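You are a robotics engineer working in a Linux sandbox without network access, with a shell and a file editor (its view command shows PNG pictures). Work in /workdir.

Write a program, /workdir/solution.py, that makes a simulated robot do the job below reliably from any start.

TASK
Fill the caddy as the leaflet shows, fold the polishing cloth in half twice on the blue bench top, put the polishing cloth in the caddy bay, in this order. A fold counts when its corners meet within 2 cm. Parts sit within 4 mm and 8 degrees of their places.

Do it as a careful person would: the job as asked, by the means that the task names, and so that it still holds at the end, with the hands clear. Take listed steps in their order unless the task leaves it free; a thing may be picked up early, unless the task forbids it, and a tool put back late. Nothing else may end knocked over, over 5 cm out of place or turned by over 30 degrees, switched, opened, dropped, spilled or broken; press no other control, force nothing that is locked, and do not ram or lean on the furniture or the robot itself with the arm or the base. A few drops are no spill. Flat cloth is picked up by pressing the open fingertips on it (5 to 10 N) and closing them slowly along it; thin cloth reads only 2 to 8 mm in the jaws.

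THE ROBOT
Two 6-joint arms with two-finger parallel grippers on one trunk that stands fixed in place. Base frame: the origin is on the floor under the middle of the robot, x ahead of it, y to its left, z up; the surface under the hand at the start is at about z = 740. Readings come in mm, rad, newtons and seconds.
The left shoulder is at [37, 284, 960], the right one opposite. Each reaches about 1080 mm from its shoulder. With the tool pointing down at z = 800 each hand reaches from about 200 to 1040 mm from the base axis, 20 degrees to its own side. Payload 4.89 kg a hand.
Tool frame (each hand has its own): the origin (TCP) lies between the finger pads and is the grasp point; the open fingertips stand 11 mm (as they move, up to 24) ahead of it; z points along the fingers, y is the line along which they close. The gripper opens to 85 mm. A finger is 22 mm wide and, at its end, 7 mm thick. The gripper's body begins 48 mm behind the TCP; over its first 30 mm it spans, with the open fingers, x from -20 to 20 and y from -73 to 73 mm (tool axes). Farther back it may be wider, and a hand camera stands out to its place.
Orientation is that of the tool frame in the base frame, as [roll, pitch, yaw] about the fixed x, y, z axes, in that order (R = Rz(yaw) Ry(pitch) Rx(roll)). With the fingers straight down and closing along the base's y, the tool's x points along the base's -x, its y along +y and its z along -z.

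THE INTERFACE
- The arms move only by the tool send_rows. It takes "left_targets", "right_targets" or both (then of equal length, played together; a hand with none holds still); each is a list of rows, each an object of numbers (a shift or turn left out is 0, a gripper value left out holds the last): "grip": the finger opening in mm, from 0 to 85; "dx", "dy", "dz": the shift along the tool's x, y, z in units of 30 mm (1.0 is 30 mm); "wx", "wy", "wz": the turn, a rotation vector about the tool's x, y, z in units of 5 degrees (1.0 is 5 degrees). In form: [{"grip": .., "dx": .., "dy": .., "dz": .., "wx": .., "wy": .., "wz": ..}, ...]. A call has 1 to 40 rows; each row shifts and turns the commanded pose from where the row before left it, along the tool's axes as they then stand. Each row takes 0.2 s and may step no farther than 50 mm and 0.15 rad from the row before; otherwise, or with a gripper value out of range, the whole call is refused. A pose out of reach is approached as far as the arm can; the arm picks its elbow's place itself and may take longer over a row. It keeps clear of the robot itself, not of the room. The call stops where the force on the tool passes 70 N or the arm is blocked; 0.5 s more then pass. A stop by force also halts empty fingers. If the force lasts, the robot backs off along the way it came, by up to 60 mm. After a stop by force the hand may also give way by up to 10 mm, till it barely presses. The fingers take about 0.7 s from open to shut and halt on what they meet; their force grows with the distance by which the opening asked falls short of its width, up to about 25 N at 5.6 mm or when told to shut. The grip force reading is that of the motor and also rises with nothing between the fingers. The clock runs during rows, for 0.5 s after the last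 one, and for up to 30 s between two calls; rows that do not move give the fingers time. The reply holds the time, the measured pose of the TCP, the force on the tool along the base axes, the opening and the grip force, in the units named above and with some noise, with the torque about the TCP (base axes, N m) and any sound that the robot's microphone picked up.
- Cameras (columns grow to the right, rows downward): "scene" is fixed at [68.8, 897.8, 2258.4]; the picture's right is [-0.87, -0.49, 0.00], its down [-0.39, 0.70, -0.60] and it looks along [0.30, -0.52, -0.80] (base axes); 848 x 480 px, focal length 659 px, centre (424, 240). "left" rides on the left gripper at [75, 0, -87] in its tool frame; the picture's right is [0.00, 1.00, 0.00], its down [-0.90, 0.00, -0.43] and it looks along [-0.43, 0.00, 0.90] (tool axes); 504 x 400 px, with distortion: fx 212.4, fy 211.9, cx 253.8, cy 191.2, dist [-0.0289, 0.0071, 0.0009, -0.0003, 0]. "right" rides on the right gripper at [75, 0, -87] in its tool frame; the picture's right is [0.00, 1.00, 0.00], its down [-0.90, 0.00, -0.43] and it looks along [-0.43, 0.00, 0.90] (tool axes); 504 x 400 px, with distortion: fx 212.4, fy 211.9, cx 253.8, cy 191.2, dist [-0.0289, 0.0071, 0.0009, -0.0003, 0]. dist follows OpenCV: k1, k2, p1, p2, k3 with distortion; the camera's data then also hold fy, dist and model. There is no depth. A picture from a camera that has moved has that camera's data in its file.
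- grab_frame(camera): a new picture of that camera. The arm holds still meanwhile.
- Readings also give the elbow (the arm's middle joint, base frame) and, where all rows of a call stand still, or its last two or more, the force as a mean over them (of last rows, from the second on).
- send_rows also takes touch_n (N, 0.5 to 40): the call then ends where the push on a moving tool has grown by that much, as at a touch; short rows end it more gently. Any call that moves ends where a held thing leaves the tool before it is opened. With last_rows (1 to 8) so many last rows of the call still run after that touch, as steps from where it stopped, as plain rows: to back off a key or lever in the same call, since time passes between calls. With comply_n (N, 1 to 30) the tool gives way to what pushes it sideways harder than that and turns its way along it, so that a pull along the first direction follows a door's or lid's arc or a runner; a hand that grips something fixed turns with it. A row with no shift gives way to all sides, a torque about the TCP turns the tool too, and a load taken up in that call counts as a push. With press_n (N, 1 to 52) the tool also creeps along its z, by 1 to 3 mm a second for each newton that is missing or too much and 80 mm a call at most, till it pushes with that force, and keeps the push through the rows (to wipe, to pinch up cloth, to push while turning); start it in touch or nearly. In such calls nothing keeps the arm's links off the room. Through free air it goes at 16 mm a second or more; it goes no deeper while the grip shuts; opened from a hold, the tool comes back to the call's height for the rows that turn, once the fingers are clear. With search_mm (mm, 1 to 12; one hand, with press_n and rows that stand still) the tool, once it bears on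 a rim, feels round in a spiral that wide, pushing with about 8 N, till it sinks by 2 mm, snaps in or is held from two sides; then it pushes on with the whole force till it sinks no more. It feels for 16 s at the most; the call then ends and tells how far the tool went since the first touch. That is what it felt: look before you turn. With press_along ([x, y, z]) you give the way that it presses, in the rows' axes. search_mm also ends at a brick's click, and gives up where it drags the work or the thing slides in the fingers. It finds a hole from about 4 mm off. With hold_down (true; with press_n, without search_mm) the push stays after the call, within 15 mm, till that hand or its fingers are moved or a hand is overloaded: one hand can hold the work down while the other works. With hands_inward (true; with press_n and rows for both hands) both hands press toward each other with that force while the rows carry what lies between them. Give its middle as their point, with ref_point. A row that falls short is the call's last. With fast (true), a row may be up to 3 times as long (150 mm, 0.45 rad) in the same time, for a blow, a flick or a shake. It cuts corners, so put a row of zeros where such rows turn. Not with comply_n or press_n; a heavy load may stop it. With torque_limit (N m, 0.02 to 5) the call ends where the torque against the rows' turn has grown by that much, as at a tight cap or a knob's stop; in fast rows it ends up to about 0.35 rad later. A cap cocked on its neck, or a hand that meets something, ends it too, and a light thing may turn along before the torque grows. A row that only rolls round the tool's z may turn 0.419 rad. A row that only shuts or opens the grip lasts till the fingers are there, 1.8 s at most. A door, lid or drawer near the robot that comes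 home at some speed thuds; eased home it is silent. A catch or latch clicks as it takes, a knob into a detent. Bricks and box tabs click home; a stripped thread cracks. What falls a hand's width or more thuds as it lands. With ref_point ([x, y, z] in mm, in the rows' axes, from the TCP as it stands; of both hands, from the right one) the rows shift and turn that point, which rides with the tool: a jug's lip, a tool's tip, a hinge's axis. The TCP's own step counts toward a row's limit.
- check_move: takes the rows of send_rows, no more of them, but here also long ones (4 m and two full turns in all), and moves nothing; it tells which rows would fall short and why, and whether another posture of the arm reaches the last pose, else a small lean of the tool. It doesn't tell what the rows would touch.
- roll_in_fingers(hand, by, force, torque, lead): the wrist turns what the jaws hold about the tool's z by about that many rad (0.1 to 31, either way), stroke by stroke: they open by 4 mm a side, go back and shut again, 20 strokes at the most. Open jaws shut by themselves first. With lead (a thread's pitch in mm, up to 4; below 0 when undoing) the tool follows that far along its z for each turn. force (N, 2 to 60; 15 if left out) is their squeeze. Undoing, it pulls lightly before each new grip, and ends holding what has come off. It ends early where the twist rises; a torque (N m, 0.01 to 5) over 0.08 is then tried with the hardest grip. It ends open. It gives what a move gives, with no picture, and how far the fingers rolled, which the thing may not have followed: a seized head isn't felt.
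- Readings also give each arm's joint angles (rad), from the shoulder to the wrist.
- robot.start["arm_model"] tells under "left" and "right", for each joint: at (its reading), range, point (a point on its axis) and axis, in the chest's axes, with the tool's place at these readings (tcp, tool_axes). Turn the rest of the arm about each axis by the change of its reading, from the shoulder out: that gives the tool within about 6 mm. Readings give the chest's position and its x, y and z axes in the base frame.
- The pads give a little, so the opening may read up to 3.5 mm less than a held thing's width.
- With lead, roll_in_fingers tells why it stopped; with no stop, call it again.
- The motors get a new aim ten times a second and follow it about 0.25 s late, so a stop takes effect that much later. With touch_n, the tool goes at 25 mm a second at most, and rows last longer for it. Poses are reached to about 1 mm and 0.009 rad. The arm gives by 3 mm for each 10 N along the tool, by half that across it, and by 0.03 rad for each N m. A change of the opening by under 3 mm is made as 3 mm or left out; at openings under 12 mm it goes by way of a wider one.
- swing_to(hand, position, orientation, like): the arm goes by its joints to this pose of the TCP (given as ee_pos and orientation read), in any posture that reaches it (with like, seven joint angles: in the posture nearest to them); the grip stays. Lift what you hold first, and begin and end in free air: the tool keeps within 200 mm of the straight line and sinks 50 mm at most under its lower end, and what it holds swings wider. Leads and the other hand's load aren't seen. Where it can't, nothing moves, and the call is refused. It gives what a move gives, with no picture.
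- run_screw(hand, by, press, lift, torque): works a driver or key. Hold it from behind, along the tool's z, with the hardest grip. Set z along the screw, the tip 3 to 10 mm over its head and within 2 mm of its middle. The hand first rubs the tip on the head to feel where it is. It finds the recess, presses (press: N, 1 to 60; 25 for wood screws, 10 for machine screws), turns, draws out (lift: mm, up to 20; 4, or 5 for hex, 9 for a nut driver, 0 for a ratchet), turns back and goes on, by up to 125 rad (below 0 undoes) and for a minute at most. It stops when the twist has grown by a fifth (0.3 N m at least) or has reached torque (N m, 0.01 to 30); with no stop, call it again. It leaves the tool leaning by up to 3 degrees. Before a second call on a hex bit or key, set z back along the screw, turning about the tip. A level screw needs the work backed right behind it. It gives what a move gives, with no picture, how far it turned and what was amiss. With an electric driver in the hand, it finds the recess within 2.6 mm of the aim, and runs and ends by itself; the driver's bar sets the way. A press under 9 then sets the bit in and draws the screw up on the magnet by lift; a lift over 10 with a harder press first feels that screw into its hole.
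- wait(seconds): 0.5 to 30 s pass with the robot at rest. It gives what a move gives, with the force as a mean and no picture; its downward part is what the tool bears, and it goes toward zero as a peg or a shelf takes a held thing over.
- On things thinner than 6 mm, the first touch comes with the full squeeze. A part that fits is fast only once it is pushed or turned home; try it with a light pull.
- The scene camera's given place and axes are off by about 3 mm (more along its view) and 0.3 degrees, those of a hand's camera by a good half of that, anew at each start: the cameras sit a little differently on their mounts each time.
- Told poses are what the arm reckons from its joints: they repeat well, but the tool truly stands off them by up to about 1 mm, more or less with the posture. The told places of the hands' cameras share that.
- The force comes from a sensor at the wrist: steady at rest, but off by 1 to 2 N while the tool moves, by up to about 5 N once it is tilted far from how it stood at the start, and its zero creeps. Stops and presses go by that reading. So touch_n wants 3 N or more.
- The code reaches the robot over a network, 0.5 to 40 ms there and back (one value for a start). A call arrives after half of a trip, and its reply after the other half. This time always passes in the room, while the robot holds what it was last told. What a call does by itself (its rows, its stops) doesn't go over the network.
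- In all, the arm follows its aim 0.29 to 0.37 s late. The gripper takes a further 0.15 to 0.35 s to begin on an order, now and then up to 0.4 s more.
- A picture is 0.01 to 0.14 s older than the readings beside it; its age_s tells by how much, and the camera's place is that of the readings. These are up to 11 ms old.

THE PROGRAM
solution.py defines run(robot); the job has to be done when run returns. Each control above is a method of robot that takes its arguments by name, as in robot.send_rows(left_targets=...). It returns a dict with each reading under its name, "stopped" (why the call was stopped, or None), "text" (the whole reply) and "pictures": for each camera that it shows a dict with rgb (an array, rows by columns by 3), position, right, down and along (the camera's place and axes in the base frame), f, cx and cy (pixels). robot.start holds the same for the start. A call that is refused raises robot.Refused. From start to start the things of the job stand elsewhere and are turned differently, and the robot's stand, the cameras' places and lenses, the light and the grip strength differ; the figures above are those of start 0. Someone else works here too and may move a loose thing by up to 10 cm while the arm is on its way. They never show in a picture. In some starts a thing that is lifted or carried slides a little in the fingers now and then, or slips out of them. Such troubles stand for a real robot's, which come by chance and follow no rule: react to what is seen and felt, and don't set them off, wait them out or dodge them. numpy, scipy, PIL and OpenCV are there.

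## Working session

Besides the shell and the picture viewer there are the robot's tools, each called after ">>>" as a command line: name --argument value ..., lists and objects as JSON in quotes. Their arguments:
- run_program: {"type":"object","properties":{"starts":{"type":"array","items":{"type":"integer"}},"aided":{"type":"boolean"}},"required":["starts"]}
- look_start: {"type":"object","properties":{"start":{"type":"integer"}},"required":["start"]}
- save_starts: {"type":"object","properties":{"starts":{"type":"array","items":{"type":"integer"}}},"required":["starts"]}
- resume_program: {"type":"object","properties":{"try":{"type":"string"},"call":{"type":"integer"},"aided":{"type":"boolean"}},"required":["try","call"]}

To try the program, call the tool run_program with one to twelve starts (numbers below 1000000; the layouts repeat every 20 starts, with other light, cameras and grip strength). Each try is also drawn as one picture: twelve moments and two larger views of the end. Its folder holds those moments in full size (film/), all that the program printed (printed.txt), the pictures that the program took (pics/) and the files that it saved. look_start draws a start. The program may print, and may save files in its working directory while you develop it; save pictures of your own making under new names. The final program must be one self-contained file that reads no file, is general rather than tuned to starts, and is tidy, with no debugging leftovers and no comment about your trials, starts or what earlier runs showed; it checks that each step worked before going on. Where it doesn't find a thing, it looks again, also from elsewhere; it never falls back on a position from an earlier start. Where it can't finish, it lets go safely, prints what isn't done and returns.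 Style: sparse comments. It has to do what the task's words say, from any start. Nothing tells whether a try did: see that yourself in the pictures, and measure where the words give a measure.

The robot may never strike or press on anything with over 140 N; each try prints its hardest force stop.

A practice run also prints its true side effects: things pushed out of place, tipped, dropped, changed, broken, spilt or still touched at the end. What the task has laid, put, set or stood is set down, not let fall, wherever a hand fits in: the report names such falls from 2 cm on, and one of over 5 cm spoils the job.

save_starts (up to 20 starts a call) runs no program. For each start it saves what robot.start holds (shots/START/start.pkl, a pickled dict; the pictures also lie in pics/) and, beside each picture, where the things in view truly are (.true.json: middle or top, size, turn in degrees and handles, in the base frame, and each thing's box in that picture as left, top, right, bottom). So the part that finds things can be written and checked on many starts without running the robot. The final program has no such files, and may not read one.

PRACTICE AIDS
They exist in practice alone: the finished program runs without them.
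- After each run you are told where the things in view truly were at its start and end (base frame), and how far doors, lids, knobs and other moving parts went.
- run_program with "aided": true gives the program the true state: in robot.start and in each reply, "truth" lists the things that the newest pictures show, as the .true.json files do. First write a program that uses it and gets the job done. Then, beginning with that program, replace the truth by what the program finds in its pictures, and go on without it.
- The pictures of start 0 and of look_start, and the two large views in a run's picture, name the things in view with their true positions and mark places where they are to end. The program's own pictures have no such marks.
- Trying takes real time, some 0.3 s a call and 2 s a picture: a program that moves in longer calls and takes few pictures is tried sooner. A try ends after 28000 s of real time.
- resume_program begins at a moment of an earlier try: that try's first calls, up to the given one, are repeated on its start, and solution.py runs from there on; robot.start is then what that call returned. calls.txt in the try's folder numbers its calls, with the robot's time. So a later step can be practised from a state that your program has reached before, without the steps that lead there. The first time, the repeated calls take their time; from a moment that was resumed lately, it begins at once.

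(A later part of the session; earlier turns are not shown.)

>>> run_program --starts '[14,0,10,13,6,9,15,17]' --aided true

```text
start 14: the program ran to its end; ended at 121 s after 48 calls; force stops 0; side effects: none; picture: runs/018_start14/film.png
truly, at the start (base frame, mm): grey caddy middle [552.0, -279.0, 755.0], turned 4.0 degrees; polish bottle middle [737.0, -206.0, 789.0], turned 61.0 degrees; felt dauber middle [769.0, 299.0, 772.0], turned 84.0 degrees; felt dauber middle [636.0, 317.0, 772.0], turned 51.0 degrees; hole gauge middle [706.0, -339.0, 771.0], turned 4.0 degrees; polishing cloth middle [575.0, 49.0, 741.0], its own corners [[454.0, 238.0, 741.0], [388.0, -73.0, 741.0], [696.0, -135.0, 741.0], [762.0, 170.0, 742.0]], 99% lying open; blue bench top top [670.0, 0.0, 740.0], turned 90.0 degrees; caddy bay top [555.0, -312.0, 744.0], turned -176.0 degrees; leaflet middle [889.0, -26.0, 873.0], turned -87.0 degrees
truly, at the end (base frame, mm): grey caddy middle [552.0, -279.0, 755.0], turned 4.0 degrees; hole gauge middle [706.0, -339.0, 771.0], turned 4.0 degrees; polishing cloth middle [536.0, -297.0, 748.0], its own corners [[458.0, -224.0, 748.0], [457.0, -227.0, 750.0], [461.0, -232.0, 745.0], [460.0, -230.0, 747.0]], 26% lying open; blue bench top top [670.0, 0.0, 740.0], turned 90.0 degrees; caddy bay top [555.0, -312.0, 744.0], turned -176.0 degrees
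A 1 right 0 [4.8, 2.4] fold1 a [-160,-158,158,159] b [1,-1,0,0] z [1,2,1,3] S 318 top 14
C [4.3, 4.3] along [35,35,-34,-34] across [-3,-2,1,0]
fold2 a [-2,-2,2,0] b [-5,-3,4,4] z [4,6,3,1] S 9 top 22
edge a [-3,-4,4,3] b [2,2,-1,-3] z [-10,-3,-6,-9] S 10 top 22
4.3 hang a [0,2,0,-2] b [4,2,-3,-3] z [256,259,249,243] S 17 top 259
flip 0 0.26 carried a [4,2,-2,-4] b [-3,0,1,2] z [8,10,7,5] S 9 top 31

start 0: the program ran to its end; ended at 147 s after 66 calls; force stops 0; side effects: none; picture: runs/018_start0/film.png
truly, at the start (base frame, mm): grey caddy middle [621.0, -315.0, 755.0], turned -143.0 degrees; polish bottle middle [828.0, -213.0, 789.0], turned -179.0 degrees; felt dauber middle [582.0, 395.0, 772.0], turned 178.0 degrees; felt dauber middle [685.0, 239.0, 772.0], turned -124.0 degrees; hole gauge middle [882.0, -277.0, 771.0], turned 75.0 degrees; polishing cloth middle [644.0, 53.0, 741.0], its own corners [[527.0, 245.0, 741.0], [455.0, -65.0, 741.0], [761.0, -134.0, 741.0], [834.0, 170.0, 742.0]], 99% lying open; blue bench top top [770.0, 0.0, 740.0], turned 90.0 degrees; caddy bay top [601.0, -290.0, 744.0], turned 37.0 degrees
truly, at the end (base frame, mm): grey caddy middle [621.0, -315.0, 755.0], turned -143.0 degrees; polish bottle middle [828.0, -213.0, 789.0], turned -179.0 degrees; felt dauber middle [685.0, 239.0, 772.0], turned -124.0 degrees; hole gauge middle [882.0, -277.0, 771.0], turned 75.0 degrees; polishing cloth middle [592.0, -303.0, 756.0], its own corners [[573.0, -413.0, 756.0], [588.0, -405.0, 745.0], [606.0, -408.0, 775.0], [552.0, -271.0, 745.0]], 26% lying open; blue bench top top [770.0, 0.0, 740.0], turned 90.0 degrees; caddy bay top [601.0, -290.0, 744.0], turned 37.0 degrees; leaflet middle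 [971.0, 0.0, 873.0], turned -91.0 degrees
A -1 right 0 [2.4, 2.4] fold1 a [-160,-156,158,158] b [-1,1,-3,2] z [3,1,3,1] S 318 top 9
C [3.8, 3.5] along [38,38,-34,-33] across [-4,-4,7,7]
C [4.5, 3.8] along [38,38,-14,-13] across [-4,-4,24,25]
C [10.1, 8.8] along [30,28,-13,-11] across [11,11,14,16]
fold2 a [-16,-8,8,16] b [0,-6,44,-36] z [1,1,9,1] S 80 top 29
edge a [-7,-8,36,-21] b [12,1,20,-33] z [-15,-14,-4,-4] S 78 top 22
3.5 hang a [34,31,-69,4] b [0,-8,33,-24] z [262,240,1,252] S 282 top 262
flip 0 0.26 carried a [39,29,-98,30] b [-1,12,-42,31] z [16,5,5,35] S 150 top 45

start 10: the program ran to its end; ended at 127 s after 48 calls; force stops 0; side effects: none; picture: runs/018_start10/film.png
truly, at the start (base frame, mm): grey caddy middle [582.0, -380.0, 755.0], turned -29.0 degrees; polish bottle middle [780.0, -424.0, 789.0], turned -14.0 degrees; felt dauber middle [636.0, 333.0, 772.0], turned 163.0 degrees; felt dauber middle [789.0, 242.0, 772.0], turned -28.0 degrees; hole gauge middle [770.0, -254.0, 771.0], turned -159.0 degrees; polishing cloth middle [587.0, 38.0, 741.0], its own corners [[486.0, 239.0, 741.0], [388.0, -63.0, 741.0], [688.0, -158.0, 741.0], [786.0, 139.0, 742.0]], 99% lying open; blue bench top top [720.0, -50.0, 740.0], turned 90.0 degrees; caddy bay top [566.0, -408.0, 744.0], turned 151.0 degrees; leaflet middle [935.0, -33.0, 873.0], turned -95.0 degrees
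truly, at the end (base frame, mm): grey caddy middle [582.0, -380.0, 755.0], turned -29.0 degrees; polish bottle middle [780.0, -424.0, 789.0], turned -14.0 degrees; hole gauge middle [770.0, -254.0, 771.0], turned -159.0 degrees; polishing cloth middle [594.0, -402.0, 753.0], its own corners [[692.0, -367.0, 754.0], [696.0, -368.0, 753.0], [680.0, -378.0, 753.0], [686.0, -373.0, 751.0]], 25% lying open; blue bench top top [720.0, -50.0, 740.0], turned 90.0 degrees; caddy bay top [566.0, -408.0, 744.0], turned 151.0 degrees
A 1 right 0 [2.2, 2.2] fold1 a [-159,-158,158,159] b [0,-1,0,1] z [1,2,1,3] S 317 top 15
C [4.4, 4.4] along [37,37,-30,-29] across [-1,0,4,4]
fold2 a [0,0,1,-2] b [-6,-3,5,5] z [4,6,3,1] S 11 top 21
edge a [-3,-3,4,2] b [4,3,-2,-5] z [-12,-4,-6,-9] S 11 top 21
4.1 hang a [0,1,0,-1] b [6,3,-3,-6] z [257,259,250,244] S 18 top 259
flip 1 0.25 carried a [5,8,-3,-10] b [3,1,-1,-4] z [14,13,11,13] S 18 top 43

start 13: the program ran to its end; ended at 128 s after 48 calls; force stops 0; side effects: none; picture: runs/018_start13/film.png
truly, at the start (base frame, mm): grey caddy middle [558.0, -399.0, 755.0], turned 39.0 degrees; polish bottle middle [814.0, -303.0, 789.0], turned 77.0 degrees; felt dauber middle [646.0, 218.0, 772.0], turned -90.0 degrees; felt dauber middle [720.0, 272.0, 772.0], turned -116.0 degrees; hole gauge middle [790.0, -239.0, 771.0], turned -109.0 degrees; polishing cloth middle [604.0, 25.0, 741.0], its own corners [[479.0, 212.0, 741.0], [420.0, -101.0, 741.0], [729.0, -157.0, 741.0], [789.0, 150.0, 742.0]], 99% lying open; blue bench top top [720.0, -50.0, 740.0], turned 90.0 degrees; caddy bay top [578.0, -424.0, 744.0], turned -141.0 degrees; leaflet middle [949.0, -46.0, 873.0], turned -92.0 degrees
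truly, at the end (base frame, mm): grey caddy middle [558.0, -399.0, 755.0], turned 39.0 degrees; polish bottle middle [814.0, -303.0, 789.0], turned 77.0 degrees; felt dauber middle [646.0, 218.0, 772.0], turned -90.0 degrees; felt dauber middle [720.0, 272.0, 772.0], turned -116.0 degrees; hole gauge middle [790.0, -239.0, 771.0], turned -109.0 degrees; polishing cloth middle [578.0, -402.0, 752.0], its own corners [[587.0, -292.0, 755.0], [586.0, -297.0, 754.0], [599.0, -303.0, 749.0], [582.0, -313.0, 752.0]], 26% lying open; blue bench top top [720.0, -50.0, 740.0], turned 90.0 degrees; caddy bay top [578.0, -424.0, 744.0], turned -141.0 degrees
A -1 right 0 [6.4, 4.3] fold1 a [-160,-156,158,158] b [-1,1,-2,2] z [3,1,3,1] S 317 top 8
C [4.3, 4.8] along [35,36,-33,-29] across [0,-1,3,3]
fold2 a [-4,-2,-2,8] b [0,2,6,-8] z [6,4,1,2] S 18 top 23
edge a [-3,0,4,-2] b [3,3,5,-11] z [-2,-4,-12,-1] S 20 top 35
4.3 hang a [1,1,-1,-1] b [3,3,5,-11] z [258,254,242,253] S 20 top 258
flip 1 0.26 carried a [9,4,-12,-1] b [2,3,5,-11] z [15,14,12,9] S 21 top 32

start 6: the program ran to its end; ended at 120 s after 47 calls; force stops 0; side effects: none; picture: runs/018_start6/film.png
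truly, at the start (base frame, mm): grey caddy middle [447.0, -310.0, 755.0], turned -89.0 degrees; polish bottle middle [712.0, -260.0, 789.0], turned 13.0 degrees; felt dauber middle [549.0, 336.0, 772.0], turned 166.0 degrees; felt dauber middle [614.0, 239.0, 772.0], turned -87.0 degrees; hole gauge middle [621.0, -276.0, 771.0], turned -91.0 degrees; polishing cloth middle [553.0, 57.0, 741.0], its own corners [[442.0, 253.0, 741.0], [360.0, -55.0, 741.0], [664.0, -133.0, 741.0], [746.0, 168.0, 742.0]], 99% lying open; blue bench top top [620.0, 0.0, 740.0], turned 90.0 degrees; caddy bay top [414.0, -311.0, 744.0], turned 91.0 degrees; leaflet middle [851.0, 86.0, 873.0], turned -89.0 degrees
truly, at the end (base frame, mm): grey caddy middle [447.0, -310.0, 755.0], turned -89.0 degrees; polish bottle middle [712.0, -260.0, 789.0], turned 13.0 degrees; felt dauber middle [549.0, 336.0, 772.0], turned 166.0 degrees; felt dauber middle [614.0, 239.0, 772.0], turned -87.0 degrees; hole gauge middle [621.0, -276.0, 771.0], turned -91.0 degrees; polishing cloth middle [433.0, -327.0, 748.0], its own corners [[513.0, -392.0, 760.0], [513.0, -385.0, 745.0], [510.0, -391.0, 747.0], [480.0, -410.0, 773.0]], 27% lying open; blue bench top top [620.0, 0.0, 740.0], turned 90.0 degrees; caddy bay top [414.0, -311.0, 744.0], turned 91.0 degrees
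R 1 [2.4, 2.4] fold1 a [-159,-159,158,160] b [2,0,-1,-2] z [1,2,1,3] S 319 top 6
C [5.9, 3.5] along [31,34,-32,-35] across [3,2,-3,-2]
fold2 a [22,-12,-4,-7] b [-25,5,9,12] z [1,2,2,1] S 47 top 24
edge a [3,-6,1,2] b [25,-9,-6,-11] z [-29,1,0,-2] S 46 top 24
   SHORT: right hand out of reach, approached as far as the arm can: row 19 (row 19: the arm would meet the robot's body; short by 7.0 mm and 0.0 rad)
3.8 hang a [-12,5,4,3] b [33,-11,-8,-13] z [251,258,248,243] S 49 top 258
flip 0 0.27 carried a [-6,5,2,0] b [-28,8,7,13] z [33,20,7,5] S 50 top 33

start 9: the program ran to its end; ended at 128 s after 47 calls; force stops 0; side effects: none; picture: runs/018_start9/film.png
truly, at the start (base frame, mm): grey caddy middle [482.0, -293.0, 755.0], turned -84.0 degrees; polish bottle middle [691.0, -334.0, 789.0], turned 14.0 degrees; felt dauber middle [458.0, 276.0, 772.0], turned -20.0 degrees; felt dauber middle [711.0, 218.0, 772.0], turned 33.0 degrees; hole gauge middle [718.0, -420.0, 771.0], turned 155.0 degrees; polishing cloth middle [602.0, 13.0, 741.0], its own corners [[479.0, 201.0, 741.0], [417.0, -110.0, 741.0], [724.0, -170.0, 741.0], [790.0, 135.0, 742.0]], 99% lying open; blue bench top top [670.0, -50.0, 740.0], turned 90.0 degrees; caddy bay top [450.0, -296.0, 744.0], turned 96.0 degrees; leaflet middle [874.0, -103.0, 873.0], turned -88.0 degrees
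truly, at the end (base frame, mm): grey caddy middle [482.0, -293.0, 755.0], turned -84.0 degrees; polish bottle middle [691.0, -334.0, 789.0], turned 14.0 degrees; felt dauber middle [458.0, 276.0, 772.0], turned -20.0 degrees; hole gauge middle [718.0, -420.0, 771.0], turned 155.0 degrees; polishing cloth middle [469.0, -305.0, 748.0], its own corners [[547.0, -381.0, 748.0], [546.0, -372.0, 747.0], [541.0, -369.0, 745.0], [541.0, -379.0, 751.0]], 27% lying open; blue bench top top [670.0, -50.0, 740.0], turned 90.0 degrees; caddy bay top [450.0, -296.0, 744.0], turned 96.0 degrees; leaflet middle [854.0, -98.0, 873.0], turned -83.0 degrees
R -1 [2.4, 6.0] fold1 a [-156,-161,159,158] b [-1,3,-2,0] z [3,1,3,1] S 320 top 15
C [6.4, 6.4] along [37,34,-29,-31] across [0,-3,1,0]
fold2 a [2,-5,0,4] b [0,-2,2,0] z [7,4,1,2] S 9 top 24
edge a [1,-6,2,2] b [0,2,0,-2] z [1,-5,-10,-3] S 11 top 21
   SHORT: right hand out of reach, approached as far as the arm can: row 4 (row 4: the arm would meet the robot's body; short by 9.0 mm and 0.0 rad)
4.3 hang a [1,0,-1,-1] b [2,2,-2,-2] z [255,257,239,250] S 18 top 257
flip 0 0.27 carried a [0,6,-6,0] b [-5,-2,3,4] z [11,8,5,7] S 13 top 27

start 15: the program ran to its end; ended at 137 s after 56 calls; force stops 0; side effects: none; picture: runs/018_start15/film.png
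truly, at the start (base frame, mm): grey caddy middle [553.0, -351.0, 755.0], turned -168.0 degrees; polish bottle middle [747.0, -467.0, 789.0], turned 37.0 degrees; felt dauber middle [650.0, 376.0, 772.0], turned 98.0 degrees; felt dauber middle [632.0, 256.0, 772.0], turned -25.0 degrees; hole gauge middle [739.0, -238.0, 771.0], turned -180.0 degrees; polishing cloth middle [652.0, 11.0, 741.0], its own corners [[532.0, 201.0, 741.0], [464.0, -109.0, 741.0], [772.0, -174.0, 741.0], [840.0, 131.0, 742.0]], 100% lying open; blue bench top top [720.0, -50.0, 740.0], turned 90.0 degrees; caddy bay top [546.0, -320.0, 744.0], turned 12.0 degrees
truly, at the end (base frame, mm): grey caddy middle [553.0, -352.0, 755.0], turned -168.0 degrees; polish bottle middle [747.0, -467.0, 789.0], turned 37.0 degrees; felt dauber middle [650.0, 376.0, 772.0], turned 98.0 degrees; felt dauber middle [632.0, 256.0, 772.0], turned -25.0 degrees; hole gauge middle [739.0, -238.0, 771.0], turned -180.0 degrees; polishing cloth middle [567.0, -332.0, 750.0], its own corners [[641.0, -399.0, 769.0], [643.0, -381.0, 752.0], [650.0, -382.0, 750.0], [658.0, -356.0, 775.0]], 27% lying open; blue bench top top [720.0, -50.0, 740.0], turned 90.0 degrees; caddy bay top [546.0, -320.0, 744.0], turned 12.0 degrees
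R 1 [2.3, 2.3]    SHORT: right hand out of reach, approached as far as the arm can: row 19 (row 19: joint 3 at its end (1 is at the shoulder); short by 7.0 mm and 0.017 rad)
   SHORT: right hand out of reach, approached as far as the arm can: row 1 (row 1: joint 3 at its end (1 is at the shoulder); short by 14.0 mm and 0.017 rad)
fold1 a [-159,-159,158,160] b [3,0,0,-4] z [1,3,1,3] S 319 top 17
C [4.4, 4.0] along [31,34,-34,-36] across [2,2,-5,-2]
   stopped: stopped in row 2 (right hand): the held thing left the tool; the commanded pose is now the measured one
C [4.4, 4.4] along [32,39,-29,-28] across [1,-5,-1,1]
fold2 a [20,-22,2,0] b [-25,22,2,2] z [1,1,3,1] S 63 top 28
edge a [6,-6,0,0] b [25,-26,1,0] z [-30,0,-7,-11] S 60 top 25
4.0 hang a [5,0,-2,-3] b [35,-32,-1,-3] z [252,260,250,244] S 67 top 260
flip 1 0.27 carried a [-4,5,3,-3] b [25,-20,-1,-4] z [35,29,10,12] S 46 top 35

start 17: the program ran to its end; ended at 131 s after 47 calls; force stops 0; side effects: none; picture: runs/018_start17/film.png
truly, at the start (base frame, mm): grey caddy middle [449.0, -342.0, 755.0], turned -79.0 degrees; polish bottle middle [678.0, -411.0, 789.0], turned -29.0 degrees; felt dauber middle [630.0, 234.0, 772.0], turned 22.0 degrees; felt dauber middle [702.0, 299.0, 772.0], turned -156.0 degrees; hole gauge middle [697.0, -191.0, 771.0], turned -159.0 degrees; polishing cloth middle [525.0, -1.0, 741.0], its own corners [[403.0, 188.0, 741.0], [338.0, -123.0, 741.0], [646.0, -185.0, 741.0], [712.0, 121.0, 742.0]], 99% lying open; blue bench top top [620.0, -50.0, 740.0], turned 90.0 degrees; caddy bay top [417.0, -348.0, 744.0], turned 101.0 degrees; leaflet middle [844.0, -66.0, 873.0], turned -93.0 degrees
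truly, at the end (base frame, mm): grey caddy middle [449.0, -342.0, 755.0], turned -79.0 degrees; polish bottle middle [678.0, -411.0, 789.0], turned -29.0 degrees; felt dauber middle [630.0, 234.0, 772.0], turned 22.0 degrees; felt dauber middle [702.0, 299.0, 772.0], turned -156.0 degrees; hole gauge middle [697.0, -191.0, 771.0], turned -159.0 degrees; polishing cloth middle [430.0, -323.0, 749.0], its own corners [[488.0, -237.0, 749.0], [485.0, -241.0, 751.0], [477.0, -260.0, 763.0], [492.0, -233.0, 745.0]], 26% lying open; blue bench top top [620.0, -50.0, 740.0], turned 90.0 degrees; caddy bay top [417.0, -348.0, 744.0], turned 101.0 degrees
R -1 [2.4, 2.4] fold1 a [-159,-159,159,160] b [0,0,0,1] z [3,1,3,1] S 319 top 10
C [4.8, 4.8] along [35,35,-33,-33] across [-2,-1,-2,-2]
fold2 a [2,0,-2,2] b [-3,-2,5,1] z [7,4,1,2] S 10 top 24
edge a [-2,-2,3,2] b [-3,-1,4,0] z [-2,-6,-15,-7] S 15 top 24
   SHORT: right hand out of reach, approached as far as the arm can: row 19 (row 19: the arm would meet the robot's body; short by 6.0 mm and 0.0 rad)
4.4 hang a [2,0,-1,-1] b [-1,1,-4,4] z [260,256,228,252] S 32 top 260
flip 1 0.26 carried a [12,6,-19,1] b [0,1,-3,1] z [5,9,23,11] S 35 top 28
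```

```bash
cd /workdir; ls; wc -l dev/*.py
```

```text
dev
pics
runs
shots
solution.py
start0
v
  632 dev/base.py
   15 dev/cam.py
   38 dev/exp1.py
   22 dev/exp10.py
   27 dev/exp11.py
    9 dev/exp12.py
   20 dev/exp13.py
   10 dev/exp14.py
   11 dev/exp15.py
   20 dev/exp16.py
   10 dev/exp17.py
   38 dev/exp2.py
   27 dev/exp3.py
   34 dev/exp4.py
   25 dev/exp5.py
   27 dev/exp6.py
   23 dev/exp7.py
   26 dev/exp8.py
   22 dev/exp9.py
   21 dev/sheet.py
 1057 total
```

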